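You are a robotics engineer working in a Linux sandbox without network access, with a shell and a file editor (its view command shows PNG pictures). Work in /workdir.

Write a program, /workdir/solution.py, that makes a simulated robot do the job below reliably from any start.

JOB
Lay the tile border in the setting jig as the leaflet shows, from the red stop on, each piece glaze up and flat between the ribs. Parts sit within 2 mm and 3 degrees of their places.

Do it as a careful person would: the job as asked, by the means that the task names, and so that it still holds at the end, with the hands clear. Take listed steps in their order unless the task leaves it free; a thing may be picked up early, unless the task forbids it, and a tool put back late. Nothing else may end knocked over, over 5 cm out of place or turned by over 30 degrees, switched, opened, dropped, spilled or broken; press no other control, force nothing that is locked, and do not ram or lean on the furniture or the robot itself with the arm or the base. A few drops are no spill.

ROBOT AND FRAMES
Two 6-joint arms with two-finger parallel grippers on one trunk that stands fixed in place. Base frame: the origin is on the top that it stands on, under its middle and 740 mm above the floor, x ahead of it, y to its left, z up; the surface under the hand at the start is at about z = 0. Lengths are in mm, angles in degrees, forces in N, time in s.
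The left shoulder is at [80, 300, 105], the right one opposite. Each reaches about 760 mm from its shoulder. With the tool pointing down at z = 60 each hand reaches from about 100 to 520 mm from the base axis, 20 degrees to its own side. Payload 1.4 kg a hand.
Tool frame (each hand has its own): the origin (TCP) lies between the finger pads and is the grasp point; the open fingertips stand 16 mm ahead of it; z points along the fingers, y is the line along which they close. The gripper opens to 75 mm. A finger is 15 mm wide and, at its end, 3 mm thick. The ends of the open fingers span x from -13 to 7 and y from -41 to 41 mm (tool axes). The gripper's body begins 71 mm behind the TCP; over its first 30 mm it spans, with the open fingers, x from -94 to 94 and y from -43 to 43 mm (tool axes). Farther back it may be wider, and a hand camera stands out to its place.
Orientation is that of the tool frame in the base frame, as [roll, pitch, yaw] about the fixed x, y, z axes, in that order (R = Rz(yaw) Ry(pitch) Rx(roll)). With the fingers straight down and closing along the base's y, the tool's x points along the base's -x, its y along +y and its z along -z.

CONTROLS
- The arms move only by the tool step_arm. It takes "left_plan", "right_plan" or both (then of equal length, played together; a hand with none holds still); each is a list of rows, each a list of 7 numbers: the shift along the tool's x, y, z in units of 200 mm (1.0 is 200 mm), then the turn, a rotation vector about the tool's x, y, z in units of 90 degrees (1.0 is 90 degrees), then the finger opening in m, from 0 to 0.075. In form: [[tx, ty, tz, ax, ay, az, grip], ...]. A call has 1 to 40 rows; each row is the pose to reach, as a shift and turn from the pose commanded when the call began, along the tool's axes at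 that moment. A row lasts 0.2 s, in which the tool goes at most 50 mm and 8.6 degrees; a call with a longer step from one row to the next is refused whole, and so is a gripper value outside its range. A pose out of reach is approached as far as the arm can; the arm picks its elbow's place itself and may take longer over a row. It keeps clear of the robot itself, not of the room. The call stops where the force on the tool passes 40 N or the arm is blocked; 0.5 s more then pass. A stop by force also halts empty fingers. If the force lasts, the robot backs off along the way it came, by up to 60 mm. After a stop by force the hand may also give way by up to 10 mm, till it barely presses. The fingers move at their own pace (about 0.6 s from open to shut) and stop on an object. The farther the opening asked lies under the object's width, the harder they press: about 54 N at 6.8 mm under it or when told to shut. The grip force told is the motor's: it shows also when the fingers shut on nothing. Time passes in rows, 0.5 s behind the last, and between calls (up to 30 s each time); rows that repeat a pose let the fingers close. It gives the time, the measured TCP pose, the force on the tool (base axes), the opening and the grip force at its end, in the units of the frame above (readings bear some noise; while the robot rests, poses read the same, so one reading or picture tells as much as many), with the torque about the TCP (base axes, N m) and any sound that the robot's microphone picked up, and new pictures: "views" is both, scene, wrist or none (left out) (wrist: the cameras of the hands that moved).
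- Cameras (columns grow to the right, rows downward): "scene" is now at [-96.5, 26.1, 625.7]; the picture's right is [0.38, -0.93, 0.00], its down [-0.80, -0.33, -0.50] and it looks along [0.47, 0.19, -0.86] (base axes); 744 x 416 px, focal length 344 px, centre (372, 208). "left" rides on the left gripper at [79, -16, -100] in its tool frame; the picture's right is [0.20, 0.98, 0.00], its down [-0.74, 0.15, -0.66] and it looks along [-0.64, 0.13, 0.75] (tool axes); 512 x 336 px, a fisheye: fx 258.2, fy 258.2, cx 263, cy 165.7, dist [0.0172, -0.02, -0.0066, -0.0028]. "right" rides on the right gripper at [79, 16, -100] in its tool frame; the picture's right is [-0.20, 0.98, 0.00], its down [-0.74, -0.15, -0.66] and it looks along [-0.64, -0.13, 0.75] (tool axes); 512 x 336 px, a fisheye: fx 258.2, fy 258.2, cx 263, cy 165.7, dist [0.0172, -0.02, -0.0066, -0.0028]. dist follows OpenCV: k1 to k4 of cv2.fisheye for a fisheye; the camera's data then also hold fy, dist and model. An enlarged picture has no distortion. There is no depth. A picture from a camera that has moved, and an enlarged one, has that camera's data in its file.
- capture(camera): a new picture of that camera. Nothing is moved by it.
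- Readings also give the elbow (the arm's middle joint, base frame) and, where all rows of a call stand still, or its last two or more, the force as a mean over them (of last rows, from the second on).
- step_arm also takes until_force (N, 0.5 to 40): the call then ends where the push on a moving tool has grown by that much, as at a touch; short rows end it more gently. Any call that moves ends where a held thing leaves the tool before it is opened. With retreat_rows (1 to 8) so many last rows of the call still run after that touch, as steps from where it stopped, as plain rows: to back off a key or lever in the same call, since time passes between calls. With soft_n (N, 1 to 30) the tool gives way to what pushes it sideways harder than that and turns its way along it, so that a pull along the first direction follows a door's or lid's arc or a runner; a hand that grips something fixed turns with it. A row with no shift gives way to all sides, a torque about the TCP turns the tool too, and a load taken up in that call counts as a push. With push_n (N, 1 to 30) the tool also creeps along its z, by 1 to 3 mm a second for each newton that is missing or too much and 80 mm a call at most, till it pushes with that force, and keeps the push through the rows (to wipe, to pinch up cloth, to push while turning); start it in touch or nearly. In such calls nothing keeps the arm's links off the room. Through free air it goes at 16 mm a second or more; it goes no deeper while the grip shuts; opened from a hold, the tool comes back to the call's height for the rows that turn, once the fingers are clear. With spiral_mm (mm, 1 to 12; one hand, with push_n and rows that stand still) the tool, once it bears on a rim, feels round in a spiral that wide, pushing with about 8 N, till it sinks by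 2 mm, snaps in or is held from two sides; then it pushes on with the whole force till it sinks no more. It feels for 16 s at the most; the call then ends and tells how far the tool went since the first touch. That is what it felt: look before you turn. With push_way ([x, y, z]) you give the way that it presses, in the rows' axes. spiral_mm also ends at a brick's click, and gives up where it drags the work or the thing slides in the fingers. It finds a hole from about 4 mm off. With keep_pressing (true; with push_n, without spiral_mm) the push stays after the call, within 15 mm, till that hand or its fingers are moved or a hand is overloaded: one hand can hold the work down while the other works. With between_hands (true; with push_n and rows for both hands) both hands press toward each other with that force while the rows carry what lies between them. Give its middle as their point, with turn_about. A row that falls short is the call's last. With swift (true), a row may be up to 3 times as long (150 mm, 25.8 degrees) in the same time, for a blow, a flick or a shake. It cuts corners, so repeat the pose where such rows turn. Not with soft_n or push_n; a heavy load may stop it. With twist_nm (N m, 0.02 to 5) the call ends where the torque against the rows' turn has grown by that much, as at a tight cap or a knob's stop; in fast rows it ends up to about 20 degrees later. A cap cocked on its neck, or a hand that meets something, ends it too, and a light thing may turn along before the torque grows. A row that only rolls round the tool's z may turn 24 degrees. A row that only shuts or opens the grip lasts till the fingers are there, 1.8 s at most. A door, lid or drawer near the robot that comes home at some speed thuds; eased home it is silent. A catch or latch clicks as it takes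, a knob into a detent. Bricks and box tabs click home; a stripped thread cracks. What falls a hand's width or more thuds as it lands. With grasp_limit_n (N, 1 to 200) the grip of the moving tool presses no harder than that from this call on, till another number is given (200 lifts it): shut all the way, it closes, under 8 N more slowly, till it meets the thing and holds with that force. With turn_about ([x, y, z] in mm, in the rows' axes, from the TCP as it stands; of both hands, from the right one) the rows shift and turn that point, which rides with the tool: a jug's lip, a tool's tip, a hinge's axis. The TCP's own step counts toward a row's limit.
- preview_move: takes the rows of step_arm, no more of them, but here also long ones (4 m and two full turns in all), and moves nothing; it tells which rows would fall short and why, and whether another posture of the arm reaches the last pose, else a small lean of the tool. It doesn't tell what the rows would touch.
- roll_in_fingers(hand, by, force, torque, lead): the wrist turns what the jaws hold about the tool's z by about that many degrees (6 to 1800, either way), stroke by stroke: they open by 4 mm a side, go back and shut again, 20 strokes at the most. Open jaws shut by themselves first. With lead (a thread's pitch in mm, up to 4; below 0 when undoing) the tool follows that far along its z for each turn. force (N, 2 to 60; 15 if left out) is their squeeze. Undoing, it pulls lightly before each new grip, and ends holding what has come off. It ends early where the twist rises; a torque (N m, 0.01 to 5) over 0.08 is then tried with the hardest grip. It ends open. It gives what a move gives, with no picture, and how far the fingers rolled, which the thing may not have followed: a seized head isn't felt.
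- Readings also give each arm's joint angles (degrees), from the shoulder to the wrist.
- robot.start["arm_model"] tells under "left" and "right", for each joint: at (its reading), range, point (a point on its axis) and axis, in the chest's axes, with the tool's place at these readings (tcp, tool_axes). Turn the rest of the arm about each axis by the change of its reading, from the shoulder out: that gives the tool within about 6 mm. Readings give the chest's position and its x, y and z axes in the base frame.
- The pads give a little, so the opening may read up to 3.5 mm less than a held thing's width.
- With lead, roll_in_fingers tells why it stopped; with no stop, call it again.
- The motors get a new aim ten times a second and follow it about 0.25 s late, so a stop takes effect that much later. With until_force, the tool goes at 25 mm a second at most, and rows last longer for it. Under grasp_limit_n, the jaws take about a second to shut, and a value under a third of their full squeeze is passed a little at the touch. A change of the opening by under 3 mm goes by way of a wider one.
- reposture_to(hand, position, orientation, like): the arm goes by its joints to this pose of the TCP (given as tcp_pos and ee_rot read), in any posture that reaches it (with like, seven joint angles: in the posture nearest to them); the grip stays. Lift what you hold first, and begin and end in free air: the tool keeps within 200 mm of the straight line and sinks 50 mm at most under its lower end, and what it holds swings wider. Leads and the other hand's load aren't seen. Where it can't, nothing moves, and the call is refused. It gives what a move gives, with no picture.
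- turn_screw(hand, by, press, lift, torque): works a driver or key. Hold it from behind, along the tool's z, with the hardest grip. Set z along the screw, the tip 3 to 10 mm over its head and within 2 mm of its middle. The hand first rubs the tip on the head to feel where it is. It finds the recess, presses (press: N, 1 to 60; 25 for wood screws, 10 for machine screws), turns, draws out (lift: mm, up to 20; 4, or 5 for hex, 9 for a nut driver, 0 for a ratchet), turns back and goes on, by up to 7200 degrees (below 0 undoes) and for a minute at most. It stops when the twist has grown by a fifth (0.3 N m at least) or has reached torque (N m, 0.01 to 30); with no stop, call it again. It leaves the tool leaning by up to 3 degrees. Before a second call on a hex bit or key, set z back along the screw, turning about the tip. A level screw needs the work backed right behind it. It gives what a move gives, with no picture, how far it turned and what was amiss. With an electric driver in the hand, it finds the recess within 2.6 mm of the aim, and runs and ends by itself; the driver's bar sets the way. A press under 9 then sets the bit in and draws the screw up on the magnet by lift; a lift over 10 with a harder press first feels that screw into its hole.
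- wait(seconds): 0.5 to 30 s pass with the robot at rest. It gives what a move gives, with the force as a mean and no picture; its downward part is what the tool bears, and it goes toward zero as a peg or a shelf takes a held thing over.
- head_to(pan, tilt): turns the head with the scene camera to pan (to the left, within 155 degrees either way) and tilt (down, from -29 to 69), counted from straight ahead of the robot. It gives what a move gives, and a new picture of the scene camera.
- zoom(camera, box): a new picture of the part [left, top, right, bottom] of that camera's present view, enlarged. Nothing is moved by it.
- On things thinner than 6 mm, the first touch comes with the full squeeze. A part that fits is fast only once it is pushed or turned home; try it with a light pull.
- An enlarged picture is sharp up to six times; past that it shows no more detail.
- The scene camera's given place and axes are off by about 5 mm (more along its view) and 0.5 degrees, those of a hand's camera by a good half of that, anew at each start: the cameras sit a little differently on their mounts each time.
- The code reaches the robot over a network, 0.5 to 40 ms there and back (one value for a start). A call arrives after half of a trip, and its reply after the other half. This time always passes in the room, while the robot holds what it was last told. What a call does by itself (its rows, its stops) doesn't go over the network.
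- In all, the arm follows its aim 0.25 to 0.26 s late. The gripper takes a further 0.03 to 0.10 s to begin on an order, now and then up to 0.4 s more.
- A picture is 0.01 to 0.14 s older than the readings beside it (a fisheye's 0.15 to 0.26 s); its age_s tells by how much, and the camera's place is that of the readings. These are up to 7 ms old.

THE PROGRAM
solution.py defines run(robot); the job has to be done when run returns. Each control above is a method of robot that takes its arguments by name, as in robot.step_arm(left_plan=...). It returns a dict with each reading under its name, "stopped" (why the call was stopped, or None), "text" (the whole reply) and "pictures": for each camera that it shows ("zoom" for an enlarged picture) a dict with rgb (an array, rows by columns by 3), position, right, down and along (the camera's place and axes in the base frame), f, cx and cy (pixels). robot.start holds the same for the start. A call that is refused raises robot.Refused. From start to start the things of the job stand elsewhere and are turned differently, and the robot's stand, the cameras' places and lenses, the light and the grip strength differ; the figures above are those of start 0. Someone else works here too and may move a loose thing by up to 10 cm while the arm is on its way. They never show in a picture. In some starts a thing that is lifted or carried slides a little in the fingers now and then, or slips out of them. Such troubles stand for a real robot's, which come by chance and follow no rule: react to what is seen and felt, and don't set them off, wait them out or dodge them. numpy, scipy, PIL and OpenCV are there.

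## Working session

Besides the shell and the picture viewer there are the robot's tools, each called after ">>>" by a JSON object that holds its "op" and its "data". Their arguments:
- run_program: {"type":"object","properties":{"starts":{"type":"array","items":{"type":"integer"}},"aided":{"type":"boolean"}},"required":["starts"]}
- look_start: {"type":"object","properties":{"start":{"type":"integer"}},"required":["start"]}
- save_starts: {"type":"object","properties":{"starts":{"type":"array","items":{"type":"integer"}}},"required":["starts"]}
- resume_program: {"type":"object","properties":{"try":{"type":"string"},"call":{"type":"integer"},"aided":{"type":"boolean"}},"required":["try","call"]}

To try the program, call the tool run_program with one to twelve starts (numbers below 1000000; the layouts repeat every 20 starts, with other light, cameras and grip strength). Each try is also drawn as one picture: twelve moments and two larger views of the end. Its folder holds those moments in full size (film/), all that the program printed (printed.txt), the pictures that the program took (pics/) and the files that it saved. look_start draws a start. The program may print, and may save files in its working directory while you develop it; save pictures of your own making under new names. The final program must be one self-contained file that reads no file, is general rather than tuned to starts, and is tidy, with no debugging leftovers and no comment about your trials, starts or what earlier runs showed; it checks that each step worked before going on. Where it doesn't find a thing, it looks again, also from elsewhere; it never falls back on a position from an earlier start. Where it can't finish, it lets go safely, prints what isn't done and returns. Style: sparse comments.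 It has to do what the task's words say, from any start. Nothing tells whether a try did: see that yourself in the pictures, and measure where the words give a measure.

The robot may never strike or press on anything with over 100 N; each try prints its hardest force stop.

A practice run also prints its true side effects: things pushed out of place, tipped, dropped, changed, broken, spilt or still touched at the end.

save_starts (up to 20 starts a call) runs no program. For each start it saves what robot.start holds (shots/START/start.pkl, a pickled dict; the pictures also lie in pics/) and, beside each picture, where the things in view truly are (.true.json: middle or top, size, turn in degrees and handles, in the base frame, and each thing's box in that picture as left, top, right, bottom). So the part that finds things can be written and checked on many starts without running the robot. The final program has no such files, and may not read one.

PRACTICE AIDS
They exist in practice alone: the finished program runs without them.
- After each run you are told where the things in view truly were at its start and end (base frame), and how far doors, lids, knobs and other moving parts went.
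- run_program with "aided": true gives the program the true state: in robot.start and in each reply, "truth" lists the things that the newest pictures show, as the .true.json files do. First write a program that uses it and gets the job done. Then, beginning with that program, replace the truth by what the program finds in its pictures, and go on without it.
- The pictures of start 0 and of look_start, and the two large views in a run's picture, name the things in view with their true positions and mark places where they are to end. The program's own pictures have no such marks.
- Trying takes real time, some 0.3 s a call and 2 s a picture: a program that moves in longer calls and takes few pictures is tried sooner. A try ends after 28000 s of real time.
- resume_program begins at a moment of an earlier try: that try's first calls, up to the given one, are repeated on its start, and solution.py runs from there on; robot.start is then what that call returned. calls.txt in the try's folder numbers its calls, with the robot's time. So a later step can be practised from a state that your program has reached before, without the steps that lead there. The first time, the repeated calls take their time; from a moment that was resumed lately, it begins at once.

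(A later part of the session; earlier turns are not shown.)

```bash
cd /workdir && ls -la && wc -l src/*.py src_dbg/*.py && cat build.sh && cat src/a_geometry.py
```

```text
total 263320
drwxr-xr-x  9 agent agent     4096 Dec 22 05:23 .
drwxr-xr-x 22 root  root      4096 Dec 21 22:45 ..
-rw-r--r--  1 agent agent      944 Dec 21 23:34 ba.py
-rw-r--r--  1 agent agent     1586 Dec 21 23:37 ba2.py
-rwxr-xr-x  1 agent agent      374 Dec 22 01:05 build.sh
-rw-r--r--  1 agent agent      946 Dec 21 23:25 dev.py
-rw-r--r--  1 agent agent     2590 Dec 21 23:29 elib.py
-rw-r--r--  1 agent agent     1507 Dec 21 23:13 exp1.py
-rw-r--r--  1 agent agent     1447 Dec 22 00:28 exp10.py
-rw-r--r--  1 agent agent     1112 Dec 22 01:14 exp11.py
-rw-r--r--  1 agent agent      913 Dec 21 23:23 exp2.py
-rw-r--r--  1 agent agent     1257 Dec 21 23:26 exp3.py
-rw-r--r--  1 agent agent     1494 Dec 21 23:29 exp4.py
-rw-r--r--  1 agent agent     1080 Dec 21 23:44 exp5.py
-rw-r--r--  1 agent agent     1141 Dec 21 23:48 exp6.py
-rw-r--r--  1 agent agent     2270 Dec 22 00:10 exp7.py
-rw-r--r--  1 agent agent      795 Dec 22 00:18 exp8.py
-rw-r--r--  1 agent agent     1913 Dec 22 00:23 exp9.py
-rw-r--r--  1 agent agent 31460317 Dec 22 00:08 fingers.pkl
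-rw-r--r--  1 agent agent 10230771 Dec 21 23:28 jigfits.pkl
-rw-r--r--  1 agent agent 59058200 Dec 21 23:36 jigfits2.pkl
-rw-r--r--  1 agent agent 54333838 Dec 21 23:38 jigfits3.pkl
-rw-r--r--  1 agent agent 54333748 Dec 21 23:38 jigfits4.pkl
-rw-r--r--  1 agent agent      235 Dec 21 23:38 kfit.py
-rw-r--r--  1 agent agent     1642 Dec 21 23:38 kfit2.py
-rw-r--r--  1 agent agent     4206 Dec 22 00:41 kfit3.py
-rw-r--r--  1 agent agent     3944 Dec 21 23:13 kin.py
-rw-r--r--  1 agent agent      991 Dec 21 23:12 kin0.py
-rw-r--r--  1 agent agent     1966 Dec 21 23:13 klib.py
-rw-r--r--  1 agent agent     1177 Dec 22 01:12 lib.py
-rw-r--r--  1 agent agent      554 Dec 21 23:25 mont.py
-rw-r--r--  1 agent agent   111570 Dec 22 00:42 obs.pkl
drwxr-xr-x  2 agent agent     4096 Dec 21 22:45 pics
-rw-r--r--  1 agent agent 59812293 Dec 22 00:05 pieces.pkl
drwxr-xr-x 57 agent agent     4096 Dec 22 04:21 runs
-rw-r--r--  1 agent agent      909 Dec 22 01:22 sdata.py
drwxr-xr-x 22 agent agent     4096 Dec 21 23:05 shots
-rw-r--r--  1 agent agent    80084 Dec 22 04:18 solution.py
drwxr-xr-x  2 agent agent     4096 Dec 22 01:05 src
drwxr-xr-x  2 agent agent     4096 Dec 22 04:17 src_dbg
drwxr-xr-x  3 agent agent     4096 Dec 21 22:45 start0
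-rw-r--r--  1 agent agent      377 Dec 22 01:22 sub.py
-rw-r--r--  1 agent agent     1578 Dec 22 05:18 t_exam.py
-rw-r--r--  1 agent agent     1027 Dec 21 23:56 t_fit.py
-rw-r--r--  1 agent agent     1576 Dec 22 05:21 t_liner.py
-rw-r--r--  1 agent agent     1228 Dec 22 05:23 t_liner2.py
-rw-r--r--  1 agent agent     1126 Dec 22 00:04 t_piece.py
-rw-r--r--  1 agent agent     2446 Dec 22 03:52 t_plan.py
-rw-r--r--  1 agent agent     1693 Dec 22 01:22 t_scene.py
-rw-r--r--  1 agent agent      742 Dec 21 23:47 tips.py
drwxr-xr-x  2 agent agent     4096 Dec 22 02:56 v
-rw-r--r--  1 agent agent     5025 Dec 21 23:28 vis0.py
   97 src/a_geometry.py
  261 src/b_vision.py
  365 src/c_arm.py
  233 src/d_scene.py
  212 src/e_plan.py
  470 src/f_job.py
   20 src_dbg/inject.py
  111 src_dbg/z_debug.py
 1769 total
#!/bin/bash
cd /workdir
python - "$@" <<'P'
import sys,glob
s='\n\n'.join(open(f).read().rstrip('\n')+'\n' for f in sorted(glob.glob('src/*.py')))
if sys.argv[1:]:
    s+=open('src_dbg/z_debug.py').read()
    for extra in sys.argv[2:]: s+='\n'+(open(extra).read() if extra.endswith('.py') else extra)+'\n'
open('solution.py','w').write(s); compile(s,'solution.py','exec')
P
"""Lays the tile border in the setting jig.

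The head camera finds the jig and the pieces. Each arm calibrates itself on the jig's ribs, and the hand cameras
measure every grasp and every placement. Pieces out of the laying arm's reach are passed over by way of the table.
Lengths are in mm, angles in radians.
"""
import itertools
from contextlib import suppress
from dataclasses import dataclass

import cv2
import numpy as np
from scipy import ndimage
from scipy.linalg import block_diag
from scipy.spatial import ConvexHull
from scipy.spatial.transform import Rotation

DEG = np.pi / 180
inv = np.linalg.inv
norm = np.linalg.norm

# The leaflet's order from the red stop on; the two liners follow.
BORDER = [("blue", "narrow"), ("white", "square"), ("orange", "narrow"), ("green", "square"),
          ("orange", "narrow"), ("white", "square"), ("blue", "narrow"), ("green", "square"),
          ("black", "liner"), ("black", "liner")]
SIZE = {"narrow": (23, 48, 12), "square": (48, 48, 12), "liner": (308, 16, 22), "fallen liner": (308, 22, 16)}
JOINT = 3.4
JIG_SIZE = (340, 124, 31)
JIG_FLOOR = 22.0
TRAY_FLOOR = 4.0
BOUNDS = np.cumsum([0] + [SIZE[form][0] + JOINT for _, form in BORDER[:8]])
BOUNDS = BOUNDS - BOUNDS[-1] / 2
SLOTS = [(x, 0, 0) for x in (BOUNDS[1:] + BOUNDS[:-1]) / 2] + [(0, s * (32 + JOINT), 0) for s in (-1, 1)]


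# ---------------------------------------------------------------- geometry

def shift(x=0.0, y=0.0, z=0.0):
    T = np.eye(4)
    T[:3, 3] = x, y, z
    return T


def turn(axis, angle):
    T = np.eye(4)
    i, j = (axis + 1) % 3, (axis + 2) % 3
    T[i, i] = T[j, j] = np.cos(angle)
    T[j, i] = np.sin(angle)
    T[i, j] = -T[j, i]
    return T


def flat_pose(x, y, z, yaw):
    return shift(x, y, z) @ turn(2, yaw)


def from_vector(v):
    T = shift(*v[:3])
    T[:3, :3] = Rotation.from_rotvec(v[3:]).as_matrix()
    return T


def to_vector(T):
    return np.r_[T[:3, 3], Rotation.from_matrix(T[:3, :3]).as_rotvec()]


def apply(T, X):
    return np.asarray(X, float) @ T[:3, :3].T + T[:3, 3]


def yaw_of(T):
    return np.arctan2(T[1, 0], T[0, 0])


def tilt_of(T):
    return np.arccos(np.clip(T[2, 2], -1, 1))


def pose_distance(A, B):
    return norm(to_vector(inv(A) @ B) * np.repeat([1, 150], 3))


def spread(xy, z, tilt, yaw):
    """Standard deviations of a pose, the angles given in degrees."""
    return np.array([xy, xy, z, tilt * DEG, tilt * DEG, yaw * DEG])


def corners(T, size):
    return apply(T, [(i * size[0] / 2, j * size[1] / 2, 0) for i in (-1, 1) for j in (-1, 1)])


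def box_distance(T, size, X):
    """Distance, seen from above, from the points X to a box."""
    local = (np.asarray(X)[..., :2] - T[:2, 3]) @ turn(2, yaw_of(T))[:2, :2]
    return norm(np.maximum(abs(local) - np.array(size[:2]) / 2, 0), axis=-1)
```

```bash
cd /workdir && cat src/b_vision.py
```

```text
# ---------------------------------------------------------------- pictures and edge models

ANY, YELLOW, DARK = range(3)
TILE_BEVEL, GLAZE_LINE = 0.9, 9.8
MIRRORING, GRAZE = 0.4, 0.78


class View:
    """An undistorted picture and its camera's pose."""

    def __init__(self, picture, pose=None):
        self.rgb = picture["rgb"].astype(np.float32)
        self.f, self.centre = picture["f"], np.array([picture["cx"], picture["cy"]])
        self.pose = camera_pose(picture) if pose is None else pose
        self.blocked = np.zeros(self.rgb.shape[:2], np.uint8)

    def project(self, X):
        c = apply(inv(self.pose), X)
        return c[..., :2] / np.maximum(c[..., 2:], 1e-3) * self.f + self.centre

    def sample(self, image, pixels):
        """Values of the image at the pixels, and which of these lie inside it."""
        p = (pixels - 0.5).astype(np.float32)
        inside = ((p >= 0) & (p <= np.array(image.shape[1::-1]) - 1)).all(-1)
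        rows = p.reshape(-1, p.shape[-2], 2)
        values = cv2.remap(image, rows[..., 0], rows[..., 1], cv2.INTER_LINEAR, borderMode=cv2.BORDER_REPLICATE)
        return values.reshape(p.shape[:-1] + image.shape[2:]), inside

    def block(self, X):
        """Marks what a convex body with these corners hides."""
        outline = cv2.convexHull(np.clip(self.project(X), -9999, 9999).astype(np.int32))
        cv2.fillConvexPoly(self.blocked, outline, 1)


def camera_pose(picture):
    T = shift(*picture["position"])
    u, _, v = np.linalg.svd(np.array([picture["right"], picture["down"], picture["along"]]).T)
    T[:3, :3] = u @ v
    return T


def yellowness(rgb):
    r, g, b = rgb[..., 0], rgb[..., 1], rgb[..., 2]
    return np.minimum(r, g) - b - 0.5 * abs(r - g)


def edge_points(a, b, outward, kind, step, slack, glazed=False):
    """Rows of (point, half of its stretch, outward direction, kind, slack, glazed, label) along the edge from a to b.
    The whole edge may show a slack's width off its place; a glazed outline may also shrink, as its rim mirrors."""
    a, b = np.asarray(a, float), np.asarray(b, float)
    n = max(1, round(norm(b - a) / step))
    X = a + (b - a) * (np.arange(n)[:, None] + 0.5) / n
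    return np.c_[X, np.tile(np.r_[(b - a) / n * 0.4, outward, kind, slack, glazed, hash((*a, *b))], (n, 1))]


def hidden_by(T, size, eye, X, margin=0.6):
    """Which of the points X a box hides from the eye."""
    e, d = apply(inv(T), eye), (X - eye) @ T[:3, :3] + 1e-9
    half = np.array(size) / 2
    t = (np.array([-half - margin, half + margin])[:, None] + [0, 0, half[2]] - e) / d
    return t.min(0).max(-1) < np.minimum(t.max(0).min(-1), 1)


def outline(hull, eye):
    """The ends and the outward direction of each edge that bounds a convex body as the eye sees it."""
    facing = hull.equations @ np.r_[eye, 1] > 0
    for face in np.flatnonzero(facing):
        for k, other in enumerate(hull.neighbors[face]):
            a, b = hull.points[np.delete(hull.simplices[face], k)]
            if not facing[other] and norm(a - b) > 1.5:
                outward = np.cross(b - a, a - eye)
                yield a, b, outward * np.sign(outward @ (a - hull.points.mean(0))) / norm(outward)


class TileShape:
    """A tile, without the edges under a given height. A shape's origin is the middle of its underside."""

    def __init__(self, form, lowest=-1):
        self.form, self.half, self.lowest = form, np.array(SIZE[form][:2]) / 2, lowest
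        h, bevel = SIZE[form][2], TILE_BEVEL
        rings = ((0, 0), (0, h - bevel), (0.3 * bevel, h - 0.3 * bevel), (bevel, h))
        self.hull = ConvexHull(np.vstack([corners(shift(0, 0, z), 2 * (self.half - cut)) for cut, z in rings]))

    def edges(self, eye):
        rows = [edge_points(a, b, outward, ANY, 2.5, 0.12, min(a[2], b[2]) > GLAZE_LINE)
                for a, b, outward in outline(self.hull, eye)]
        for axis, sign in itertools.product((0, 1), (-1, 1)):
            outward, along = np.eye(3)[axis] * sign, np.eye(3)[1 - axis] * (self.half[1 - axis] - 1)
            middle = outward * self.half[axis] + [0, 0, GLAZE_LINE]
            if (eye - middle) @ outward > 0.15 * norm(eye - middle):
                rows.append(edge_points(middle - along, middle + along, [0, 0, 1], ANY, 2.5, 0.35))
        rows = np.vstack(rows)
        return rows[rows[:, 2] > self.lowest]


class LinerShape:
    """A liner's dark outline. Seen from above, its flat sides mirror their surroundings and do not count."""

    def __init__(self, form, ends):
        self.form, self.ends, (length, width, height) = form, ends, SIZE[form]
        self.shoulder = height - width / 2
        arc = [(width / 2 * np.cos(t), self.shoulder + width / 2 * np.sin(t)) for t in np.linspace(0, np.pi, 13)]
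        self.hull, self.undercut = (
            ConvexHull([(x, y, z) for x in (-length / 2, length / 2) for y, z in arc + [(-foot, 0), (foot, 0)]])
            for foot in (width / 2, width / 2 - MIRRORING * self.shoulder))

    def edges(self, eye):
        rows, steep = [], abs(eye[1]) < MIRRORING * (eye[2] - self.shoulder)
        for a, b, outward in outline(self.undercut if steep else self.hull, eye):
            if norm(a - b) < 99:
                rows += [edge_points(a, b, outward, DARK, 1.4, 0.12, True)] * self.ends
            elif a[2] > self.shoulder:
                rows.append(edge_points(a, b, outward, DARK, 8, 0.12, True))
            else:
                rows.append(edge_points(a, b, outward, DARK, 12, 0.8 if a[2] else 1.5))
        rows = np.vstack(rows)
        rays = rows[:, :3] - eye
        return rows[abs(rays[:, 0]) < GRAZE * norm(rays, axis=1)]


SHAPES = {form: LinerShape(form, False) if "liner" in form else TileShape(form) for form in SIZE}
WHOLE = {**SHAPES, "liner": LinerShape("liner", True)}
TOPS = {form: TileShape(form, 6) for form in ("narrow", "square")}


class JigShape:
    """The yellow ribs and frame, with the pieces laid so far; the origin is the middle of the floor."""

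    def __init__(self, laid=()):
        self.laid = dict(laid)
        rib = np.array([[-0.9, 0], [-0.9, 3.2], [0, 4], [0.9, 3.2], [0.9, 0]])
        frame = np.array([[0, 0], [0, 5.9], [-4.3, 5.9], [-4.4, 0]])
        self.bars = [(1, 22, rib + [x, 0]) for x in BOUNDS[1:-1]]
        for sign in (-1, 1):
            self.bars += [(0, 152, rib + [sign * (24 + JOINT / 2), 0]),
                          (0, 153, (frame + [48.6, 0]) * [sign, 1]), (1, 43, (frame + [159.1, 0]) * [sign, 1])]

    def edges(self, eye):
        rows = []
        for axis, half, section in self.bars:
            along, across = np.eye(3)[axis], np.eye(3)[1 - axis]
            angle = np.arctan2(section[:, 0] - eye[1 - axis], eye[2] - section[:, 1])
            for sign, k in ((-1, angle.argmin()), (1, angle.argmax())):
                if section[k, 1] > 0:
                    middle = across * section[k, 0] + [0, 0, section[k, 1]]
                    rows.append(edge_points(middle - along * half, middle + along * half, across * sign, YELLOW, 6, 0.06))
        rows = np.vstack(rows)
        owner = np.full(len(rows), -1)
        for slot, T in self.laid.items():
            if BORDER[slot][1] != "liner":
                E = TOPS[BORDER[slot][1]].edges(apply(inv(T), eye))[::2]
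                turned = [E[:, k:k + 3] @ T[:3, :3].T for k in (3, 6)]
                rows = np.r_[rows, np.c_[apply(T, E[:, :3]), *turned, E[:, 9:] * [1, 0, 1, 1] + [0, 0.4, 0, 1e9 * slot]]]
                owner = np.r_[owner, np.full(len(E), slot)]
        keep = np.ones(len(rows), bool)
        for slot, T in self.laid.items():
            keep &= (owner == slot) | ~hidden_by(T, SIZE[BORDER[slot][1]], eye, rows[:, :3], 0.3)
        return rows[keep]


# ---------------------------------------------------------------- fitting a model to pictures

@dataclass
class Fit:
    pose: np.ndarray
    information: np.ndarray
    points: np.ndarray
    found: np.ndarray

    def support(self, where=slice(None)):
        """The share of the expected edge points that the pictures bear out."""
        found = self.found[where]
        return found.sum() / max(len(found), 6)


def trace(view, shape, T, pivot, sigma, least, boxes):
    """Edge strength across each visible model edge, and how a change of the pose moves that edge."""
    eye = view.pose[:3, 3]
    E = shape.edges(apply(inv(T), eye))
    X = apply(T, E[:, :3])
    at = view.project(X)
    blocked, keep = view.sample(view.blocked, at)
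    keep &= blocked == 0
    for box, size in boxes:
        keep &= ~hidden_by(box, size, eye, X)
    E, X, at = E[keep], X[keep], at[keep]
    if not len(E):
        return None
    along = view.project(apply(T, E[:, :3] + E[:, 3:6] * 0.1)) * 10 - at * 10
    normal = along[:, ::-1] * [-1, 1] / (norm(along, axis=1, keepdims=True) + 1e-9)
    normal *= np.sign(((view.project(apply(T, E[:, :3] + E[:, 6:9] * 0.1)) - at) * normal).sum(1))[:, None]
    moved = [apply(T @ pivot @ from_vector(step) @ inv(pivot), E[:, :3]) for step in np.eye(6) * 1e-4]
    jacobian = np.array([((view.project(Y) - at) * normal).sum(1) for Y in moved]).T / 1e-4
    reach = int(np.clip(3 * np.percentile(norm(jacobian * sigma, axis=1), 80), least, 130))
    offsets = np.arange(-reach - 1, reach + 1.1, 0.5)
    grid = (at[:, None, None] + np.linspace(-1, 1, 5)[:, None, None] * along[:, None, None]
            + offsets[:, None] * normal[:, None, None])
    profile = view.sample(view.rgb, grid)[0].mean(1)
    inner, outer = profile[:, :-4], profile[:, 4:]
    level = 0.5 * (inner + outer).mean(-1) + 0.3 * np.median(view.rgb[::8, ::8]) + 5
    kind = E[:, 9:10]
    strength = np.select([kind == YELLOW, kind == DARK], [yellowness(inner) - yellowness(outer), (outer - inner).mean(-1)],
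                         norm(outer - inner, axis=-1)) / level
    scale = view.f / norm(X - eye, axis=1, keepdims=True)
    bias = np.c_[0.5 * E[:, 11:12] * scale, (E[:, 12:] == np.unique(E[:, 12])) * np.hypot(E[:, 10:11] * scale, 0.1)]
    return E[:, :3], jacobian, np.maximum(strength, 0), reach, bias


def anneal(traces, sigma):
    """The change of pose that lays the most model points on edges."""
    rng = np.random.default_rng(0)
    V = rng.normal(size=(3000, 6)) * sigma * 1.3
    for stage in range(9):
        noise, score = 0.35 * 0.7 ** stage, -0.5 * ((V / sigma) ** 2).sum(1) / 300
        for _, jacobian, strength, reach, _ in traces:
            peaks = np.where(strength >= ndimage.maximum_filter1d(strength, 5, axis=1), np.tanh(strength / 0.25), 0)
            width = max(2.5, noise * reach * 0.5)
            bell = -np.minimum((np.arange(-int(width * 2), int(width * 2) + 1) / width) ** 2 / 2, 9)[None]
            soft = np.exp(ndimage.grey_dilation(np.log(peaks + 1e-4), structure=bell))
            index = np.clip(np.rint((V @ jacobian.T + reach) * 2).astype(int), 0, 4 * reach)
            score += soft[np.arange(len(soft)), index].sum(1) / sum(len(t[0]) for t in traces)
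        best = V[np.argsort(-score)[:50]]
        V = np.r_[best, np.repeat(best, 20, 0) + rng.normal(size=(1000, 6)) * sigma * noise]
    return best[0]


def polish(traces, away, sigma):
    """A robust least-squares step of the pose, whose prior lies a step of -away from it, to the nearest edges."""
    points, jacobian, strength = (np.concatenate([t[k] for t in traces]) for k in range(3))
    jacobian = np.c_[jacobian, np.concatenate([t[4][:, 0] for t in traces]), block_diag(*[t[4][:, 1:] for t in traces])]
    offsets, rows = np.arange(-4, 4.1, 0.5), np.arange(len(points))
    k = (strength * np.exp(-offsets ** 2 / 10))[:, 1:-1].argmax(1) + 1
    for _ in range(2):
        k = np.clip(k + np.argmax([strength[rows, k + d] for d in (-1, 0, 1)], 0) - 1, 1, len(offsets) - 2)
    a, b, c = (strength[rows, k + d] for d in (-1, 0, 1))
    offset = offsets[k] + 0.25 * np.clip((c - a) / np.maximum(2 * b - a - c, 1e-6), -1, 1)
    biases = np.ones(jacobian.shape[1] - 6)
    prior, away, step, seen = np.r_[sigma ** -2, biases], np.r_[away, 0 * biases], np.zeros(jacobian.shape[1]), b > 0.07
    for scale in (2.0, 1.4, 1.0, 0.7, 0.7):
        weight = 2 * seen * np.minimum(b / 0.2, 1) / (1 + ((offset - jacobian @ step) / scale) ** 2) ** 2
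        H = jacobian.T @ (jacobian * weight[:, None])
        step = np.linalg.solve(H + np.diag(prior), jacobian.T @ (weight * offset) - prior * away)
    information = H[:6, :6] - H[:6, 6:] @ np.linalg.solve(H[6:, 6:] + np.diag(biases), H[6:, :6])
    return step[:6], Fit(None, information, points, seen & (abs(offset - jacobian @ step) < 0.8))


def fit(shape, T, views, sigma, pivot=(0, 0, 0), boxes=(), search=2):
    """Refines the pose T, which is known to within sigma about the pivot, so that the shape matches the views."""
    pivot, prior = shift(*pivot), T
    result = Fit(T, np.zeros((6, 6)), np.zeros((0, 3)), np.zeros(0, bool))
    for stage in range(search + 3):
        width = sigma * 0.5 ** stage if stage < search else 0
        traces = [t for view in views if (t := trace(view, shape, T, pivot, width, 4, boxes))]
        if not traces:
            break
        if stage < search:
            step = anneal(traces, width)
        else:
            step, result = polish(traces, to_vector(inv(prior @ pivot) @ T @ pivot), sigma)
        T = result.pose = T @ pivot @ from_vector(step) @ inv(pivot)
    return result
```

```bash
cd /workdir && cat src/c_arm.py
```

```text
# ---------------------------------------------------------------- the arms' geometry

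BASES = {"left": np.array([60, 300, 105]), "right": np.array([60, -300, 105])}
LINKS = [(shift(), 2), (shift(20), 1), (shift(0, 0, 264), 1), (shift(245, 0, 60), 1), (shift(0, 0, -74), 0), (shift(), 2)]
DOWN = turn(1, np.pi)
TOOL = shift(-44, 0, -166.3) @ DOWN
LIMITS = np.array([[-148, -88, -58, -178, -88, -118], [148, 118, 85, -2, 88, 118]]) * DEG
MASSES = [(1, 1.4, (0, 0, 130)), (2, 1.0, (125, 0, 50)), (3, 0.45, (0, 0, -50)), (5, 0.9, (-10, 0, -60))]
TIP = 16.4
TIP_CORNERS = np.array([(-1, 0, TIP), (6, 0, TIP)])
APEX = np.array([6.3, 1.4, 15.7])
FINGER = np.array([(x, y, z) for z, xs, ys in ((16.5, (-2, 7), (-0.7, 3.5)), (-8, (-20, 7), (-0.7, 10)),
                                               (-55, (-52, 12), (-0.7, 26))) for x in xs for y in ys])
OPEN = 75.0
TOUCH = 18


def link_poses(side, q):
    poses = [shift(*BASES[side])]
    for (offset, axis), angle in zip(LINKS, q):
        poses.append(poses[-1] @ offset @ turn(axis, angle))
    return poses[1:]


def forward(side, q):
    return link_poses(side, q)[-1] @ TOOL


def inverse(side, T):
    """Joint angles for a tool pose; the elbow comes out straight if it is too far."""
    wrist = T @ inv(TOOL)
    w = wrist[:3, 3] - BASES[side]
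    azimuth = np.arctan2(w[1], w[0])
    M = turn(2, -azimuth) @ wrist
    pitch = np.arctan2(M[0, 2], M[2, 2])
    x, z = np.hypot(w[0], w[1]) - 20 + 74 * np.sin(pitch), w[2] + 74 * np.cos(pitch)
    upper, lower = 264, np.hypot(245, 60)
    bend = np.arccos(np.clip((x * x + z * z - upper ** 2 - lower ** 2) / (2 * upper * lower), -1, 1))
    shoulder = np.arctan2(x, z) - np.arctan2(lower * np.sin(bend), upper + lower * np.cos(bend))
    elbow = bend - np.arctan2(245, 60)
    return np.array([azimuth, shoulder, elbow, pitch - shoulder - elbow, np.arcsin(np.clip(-M[1, 2], -1, 1)),
                     np.arctan2(M[1, 0], M[1, 1])])


def tip_height(T):
    return apply(T, TIP_CORNERS)[:, 2].min()


def joint_margin(q):
    return min((q - LIMITS[0]).min(), (LIMITS[1] - q).min()) / DEG


def gravity_torques(side, q):
    poses, torques = link_poses(side, q), np.zeros(6)
    for link, mass, centre in MASSES:
        at = apply(poses[link], centre)
        for k in range(1, link + 1):
            lever, axis = at - poses[k][:3, 3], poses[k][:3, LINKS[k][1]]
            torques[k] += 0.00981 * mass * (lever[0] * axis[1] - lever[1] * axis[0])
    return torques


def to_polar(side, T):
    """Azimuth, radius and height about an arm's base, and the hand's spin, pitch and roll."""
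    x, y = T[:2, 3] - BASES[side][:2]
    azimuth = np.arctan2(y, x)
    angles = Rotation.from_matrix((turn(2, -azimuth) @ T @ DOWN)[:3, :3]).as_euler("ZYX")
    return np.r_[azimuth, np.hypot(x, y), T[2, 3], angles]


def from_polar(side, c):
    return (flat_pose(*BASES[side][:2], c[2], c[0]) @ shift(c[1]) @ turn(2, c[3]) @ turn(1, c[4]) @ turn(0, c[5]) @ DOWN)


def steps_between(A, B, length, angle):
    v = to_vector(inv(A) @ B)
    return int(max(norm(v[:3]) / length, norm(v[3:]) / angle)) + 1


def line(A, B, length=20, angle=5 * DEG):
    v, n = to_vector(inv(A) @ B), steps_between(A, B, length, angle)
    return [A @ from_vector(v * k / n) for k in range(1, n + 1)]


def arc(side, a, b, pace):
    """Poses from one polar pose to another, with a soft start and stop."""
    d = abs(b - a)
    n = int(1.5 / pace * max(np.hypot(d[0] * max(a[1], b[1]), norm(d[1:3])) / 38,
                      (abs((b - a)[[0, 3]].sum()) + d[4:].sum()) / (7.5 * DEG), d[3] / (12 * DEG))) + 1
    s = np.arange(1, n + 1) / n
    return [from_polar(side, a + (b - a) * t) for t in s * s * (3 - 2 * s)]


# ---------------------------------------------------------------- self-calibration

FOOT, OFFSET, SAG, MOUNT, STRAY = (slice(k, k + 6) for k in range(0, 30, 6))
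TARGET = slice(30, 34)


class Estimator:
    """A Kalman filter over the errors of an arm (its foot's pose, joint offsets and sag, its camera's mount, and what
    these leave unexplained at the present pose) and the place (x, y, z, yaw) of the thing that it is working on."""

    def __init__(self, side, camera):
        self.side, self.nominal_camera = side, camera
        self.mean, self.covariance = np.zeros(34), np.zeros((34, 34))
        self.reset(FOOT, [0, 0, 0, 0, -0.7 * DEG, 0], spread(4, 1.5, 0.5, 0))
        self.reset(OFFSET, 0, np.array([1.2, 1, 1.2, 2.5, 2.5, 3]) * DEG)
        self.reset(SAG, np.array([0, 0.02, 0.02, 0.8, 0.5, 0]) * DEG, np.array([0, 0.06, 0.08, 0.4, 0.5, 0]) * DEG)
        self.reset(MOUNT, 0, spread(2.5, 4, 0.4, 0.4))

    def reset(self, part, mean, sigma):
        self.mean[part] = mean
        self.covariance[part], self.covariance[:, part] = 0, 0
        self.covariance[part, part] = np.diag(np.square(sigma))

    def aim(self, T, xy, z, yaw):
        self.reset(TARGET, [*T[:3, 3], yaw_of(T)], [xy, xy, z, yaw * DEG])

    def target(self):
        return flat_pose(*self.mean[TARGET])

    def tool(self, q, x):
        q = q + x[OFFSET] + x[SAG] * gravity_torques(self.side, q)
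        return self.foot(x) @ forward(self.side, q) @ from_vector(x[STRAY])

    def foot(self, x):
        return shift(*BASES[self.side]) @ from_vector(x[FOOT]) @ shift(*-BASES[self.side])

    def camera(self, x):
        return self.nominal_camera @ from_vector(x[MOUNT])

    def joints_for(self, T):
        """The joint readings at which the tool truly is at T."""
        x = self.mean
        q = inverse(self.side, inv(self.foot(x)) @ T @ inv(from_vector(x[STRAY]))) - x[OFFSET]
        return q - x[SAG] * gravity_torques(self.side, q)

    def linearise(self, residual, x):
        r = residual(x)
        return r, np.array([residual(x + d) - r for d in np.eye(len(x)) * 1e-5]).T / 1e-5

    def update(self, residual, noise, gate=40):
        """Takes in a measurement unless it is too unlikely."""
        x, P = self.mean, self.covariance
        for _ in range(3):
            r, J = self.linearise(residual, x)
            weight, innovation = inv(J @ P @ J.T + noise), J @ (x - self.mean) - r
            x = self.mean + P @ J.T @ weight @ innovation
        if innovation @ weight @ innovation > gate:
            return False
        self.mean, self.covariance = x, P - P @ J.T @ weight @ J @ P
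        return True

    def discrepancy(self, q, seen, pivot):
        """The residual between the target's pose as the camera saw it and as the state predicts it."""
        P = shift(*pivot)
        return lambda x: to_vector(inv(flat_pose(*x[TARGET]) @ P) @ self.tool(q, x) @ self.camera(x) @ seen @ P)

    def uncertainty(self, q, pivot):
        expected = inv(self.tool(q, self.mean) @ self.camera(self.mean)) @ self.target()
        J = self.linearise(self.discrepancy(q, expected, pivot), self.mean)[1]
        return np.sqrt(np.diag(J @ self.covariance @ J.T))


def find_fingertips(views):
    """Pixels of the two open fingers' tips, which are the topmost things that stay dark in all the views."""
    brightest = np.max([view.rgb.mean(-1) for view in views], 0)
    view, tips = views[0], []
    for sign in (-1, 1):
        apex = APEX * [1, sign, 1] + [0, sign * OPEN / 2, 0]
        u, v = view.project(apply(view.pose @ inv(view.mount), apex))
        left, top = int(u) - 45, int(v) - 40
        patch = cv2.resize(brightest[top:top + 100, left:left + 90], None, fx=4, fy=4, interpolation=cv2.INTER_LINEAR)
        labels = ndimage.label(patch < np.percentile(patch, [3, 50]).mean())[0]
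        rows, columns = np.nonzero(labels == np.bincount(labels[-1], minlength=2)[1:].argmax() + 1)
        if len(rows) and rows.min() > 0:
            tips.append((apex, np.array([columns[rows < rows.min() + 12].mean() + 0.5, rows.min()]) / 4 + [left, top]))
    return tips


# ---------------------------------------------------------------- an arm

# How far a held piece may be from where it was gripped, if it stayed and if it slid, and the rounds of search.
TILE_PLAY = [((0.7, 0.5, 0.5, 0.6, 0.7, 0.6), 1), ((2.5, 0.5, 2, 1.2, 3.5, 1.2), 2)]
LINER_PLAY = [((0.1, 0.4, 0.3, 0.3, 0.8, 0.3), 1), ((0.1, 0.4, 1, 0.3, 3, 0.4), 2)]


class Trouble(Exception):
    """A step did not work out; the job goes on after a new look."""


class Arm:
    """Moves in true poses, as far as the estimator knows them. It keeps the piece that it holds, that piece's pose in
    the tool's frame (hold), and the jig's pose as its own camera last measured it."""

    def __init__(self, robot, side):
        self.robot, self.side = robot, side
        self.grip, self.held, self.hold, self.first_hold, self.jig = OPEN, None, None, None, None
        self.read(robot.start)
        self.estimator = Estimator(side, inv(self.reading) @ camera_pose(robot.start["pictures"][side]))
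        self.command, self.in_step, self.lead = self.reading, False, np.zeros(6)

    def read(self, reply):
        self.reading = shift(*reply[self.side + "_tcp_pos"])
        self.reading[:3, :3] = Rotation.from_euler("xyz", reply[self.side + "_ee_rot"], degrees=True).as_matrix()
        self.q = inverse(self.side, self.reading)
        self.opening = reply[self.side + "_opening"]

    def pose(self):
        return self.estimator.tool(self.q, self.estimator.mean)

    def margin(self, T):
        return joint_margin(self.estimator.joints_for(T))

    def follow(self, poses, **options):
        """Runs through the poses; false if the arm was stopped or fell short."""
        return self.send([forward(self.side, self.estimator.joints_for(T) + self.lead) for T in poses], **options)

    def send(self, commands, **options):
        commands = [T for A, B in zip([self.command] + commands, commands) for T in line(A, B, 48, 8.4 * DEG)]
        commands += commands[-1:] * 2
        for first in range(0, len(commands), 20):
            batch = commands[first:first + 20]
            rows = [to_vector(inv(self.command) @ T) / np.repeat([200, 90 * DEG], 3) for T in batch]
            plan = [[*map(float, row), self.grip / 1000] for row in rows]
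            reply = self.robot.step_arm(**{self.side + "_plan": plan}, **options)
            self.read(reply)
            if reply["stopped"] or "out of reach" in reply["text"]:
                self.command, self.in_step, self.lead = self.reading, False, np.zeros(6)
                return False
            self.command = batch[-1]
        return True

    def resume(self):
        """The commanded pose is unknown at first and after a stop; this sets it."""
        if not self.in_step:
            self.command, self.in_step = self.reading, True
            angles = Rotation.from_matrix(self.reading[:3, :3]).as_euler("xyz", degrees=True)
            self.read(self.robot.reposture_to(hand=self.side, position=self.reading[:3, 3].tolist(),
                                              orientation=angles.tolist()))

    def move(self, T, **options):
        """Moves in a straight line."""
        self.resume()
        start = self.estimator.tool(inverse(self.side, self.command) - self.lead, self.estimator.mean)
        return self.follow(line(start, T, 12), **options)

    def settle(self, T, tolerance, lever, vertical=2.0):
        """Moves to T and leads the command until the sticking joints rest near enough to it. The tolerance holds
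        sideways for points up to a lever's length from the TCP."""
        for attempt in range(12):
            if not self.move(T, until_force=TOUCH):
                return False
            error = T[:3, 3] - self.pose()[:3, 3]
            twist = abs(to_vector(inv(self.pose()) @ T)[5])
            if max(norm(error[:2]) / tolerance, twist * lever / tolerance, abs(error[2]) / vertical) < 1 + attempt / 10:
                break
            self.lead = np.clip(self.lead + 0.7 * (self.estimator.joints_for(T) - self.q), -1.5 * DEG, 1.5 * DEG)
        return True

    def sink(self, T):
        """Lowers the tool to T; tells by how much it stays too high."""
        for beyond in (0.7, 2, 3.5):
            if not self.move(shift(0, 0, -beyond) @ T, until_force=TOUCH) or self.pose()[2, 3] - T[2, 3] < 0.8:
                break
        return self.pose()[2, 3] - T[2, 3]

    def touch(self, T, above=0):
        """Lowers the fingertips, from up to that far above T, till they rest on something; tells by how much they then
        are higher than at T."""
        self.lead, height = np.zeros(6), np.inf
        for beyond in np.arange(4 - above, 14, 3):
            moved = self.move(shift(0, 0, -beyond) @ T, until_force=TOUCH)
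            before, height = height, self.pose()[2, 3] - T[2, 3]
            if not moved or height + beyond > 5 and before - height < 1.5:
                break
        return tip_height(self.pose()) - tip_height(T)

    def slide(self, poses, way):
        """Steps through the poses till the tool no longer follows along that way; false if it meets nothing."""
        reached = -np.inf
        for T in poses:
            if not self.move(T, until_force=TOUCH):
                return True
            before, reached = reached, way @ self.pose()[:3, 3]
            if way @ T[:3, 3] - reached > 6 and reached - before < 2:
                return True
        return False

    def note_touch(self):
        """Takes in that the fingertips rest on the surface under the estimator's target."""
        def residual(x):
            return apply(self.estimator.tool(self.q, x), TIP_CORNERS)[:, 2].min(keepdims=True) - x[TARGET][2]
        return self.estimator.update(residual, np.eye(1) * 0.2 ** 2, gate=12)

    def rise(self, height):
        """Lifts the tool straight up until the fingertips, and what they hold, are at least that high."""
        self.resume()
        T = self.pose()
        lowest = corners(T @ self.hold, self.held.size)[:, 2].min() if self.held else tip_height(T)
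        if lowest < height - 3:
            self.lead, goal = np.zeros(6), shift(0, 0, height - lowest) @ T
            if self.move(goal) and self.held:
                self.settle(goal, 4, 0, 3)

    def set_grip(self, opening, **options):
        self.resume()
        self.grip = opening
        return self.send([self.command] * 2, **options)

    def holds(self):
        return self.held is not None and -5 < self.opening - self.held.size[1] < 3

    def check_hold(self):
        if not self.holds():
            raise Trouble(f"the {self.held} is not in the fingers")

    def sight_held(self, view):
        """Measures how the piece sits in the fingers: as it was gripped, unless the view shows that it has slid."""
        order = [0, 1, 2, 3, 4, 5] if abs(self.hold[1, 0]) < 0.7 else [1, 0, 2, 4, 3, 5]
        stayed, slid = (fit(SHAPES[self.held.form], self.pose() @ self.first_hold, [view],
                            (np.array(sigma) * [1, 1, 1, DEG, DEG, DEG])[order], search=search)
                        for sigma, search in (LINER_PLAY if self.held.form == "liner" else TILE_PLAY))
        best = slid if slid.support() > stayed.support() + 0.1 else stayed
        if best.support() > (0.35 if self.held.form == "liner" else 0.6):
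            self.hold = inv(self.pose()) @ best.pose
        elif self.held.form != "liner":
            raise Trouble(f"the {self.held} cannot be made out in the fingers")

    def look(self):
        picture = self.robot.zoom(camera=self.side, box=[135, 0, 391, 256])["pictures"]["zoom"]
        self.estimator.reset(STRAY, 0, spread(0.5, 0.5, 0.2, 0.2))
        view = View(picture)
        view.mount = self.estimator.camera(self.estimator.mean)
        view.pose = self.pose() @ view.mount
        for sign in (-1, 1):
            view.block(apply(self.pose(), (FINGER + [0, self.opening / 2, 0]) * [1, sign, 1]))
        return view

    def measure(self, view, shape, pivot, least, boxes=()):
        """Finds the estimator's target in the view and corrects both; false if it is not there."""
        estimator = self.estimator
        sigma = np.hypot(estimator.uncertainty(self.q, pivot), spread(0.7, 0.7, 0.2, 0.2))
        search = int(np.clip(np.log2(sigma[:2].max()) + 0.5, 1, 3))
        result = fit(shape, estimator.target(), [view], sigma, pivot, boxes, search)
        if result.support() < least:
            return False
        noise = inv(result.information / 2 + np.diag(spread(99, 99, 99, 99) ** -2))
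        noise += np.diag(spread(0.15, 0.2, 0.15, 0.05) ** 2)
        found = estimator.update(estimator.discrepancy(self.q, inv(view.pose) @ result.pose, pivot), noise)
        view.mount = estimator.camera(estimator.mean)
        view.pose = self.pose() @ view.mount
        return found

    def locate_camera(self, views):
        """Corrects the camera's mount by where the fingertips show."""
        tips = find_fingertips(views)

        def residual(x):
            points = apply(inv(self.estimator.camera(x)), [apex for apex, _ in tips])
            return (points[:, :2] / points[:, 2:] * views[0].f + views[0].centre - [pixel for _, pixel in tips]).ravel()
        return len(tips) == 2 and self.estimator.update(residual, np.eye(4) * 0.7 ** 2)
```

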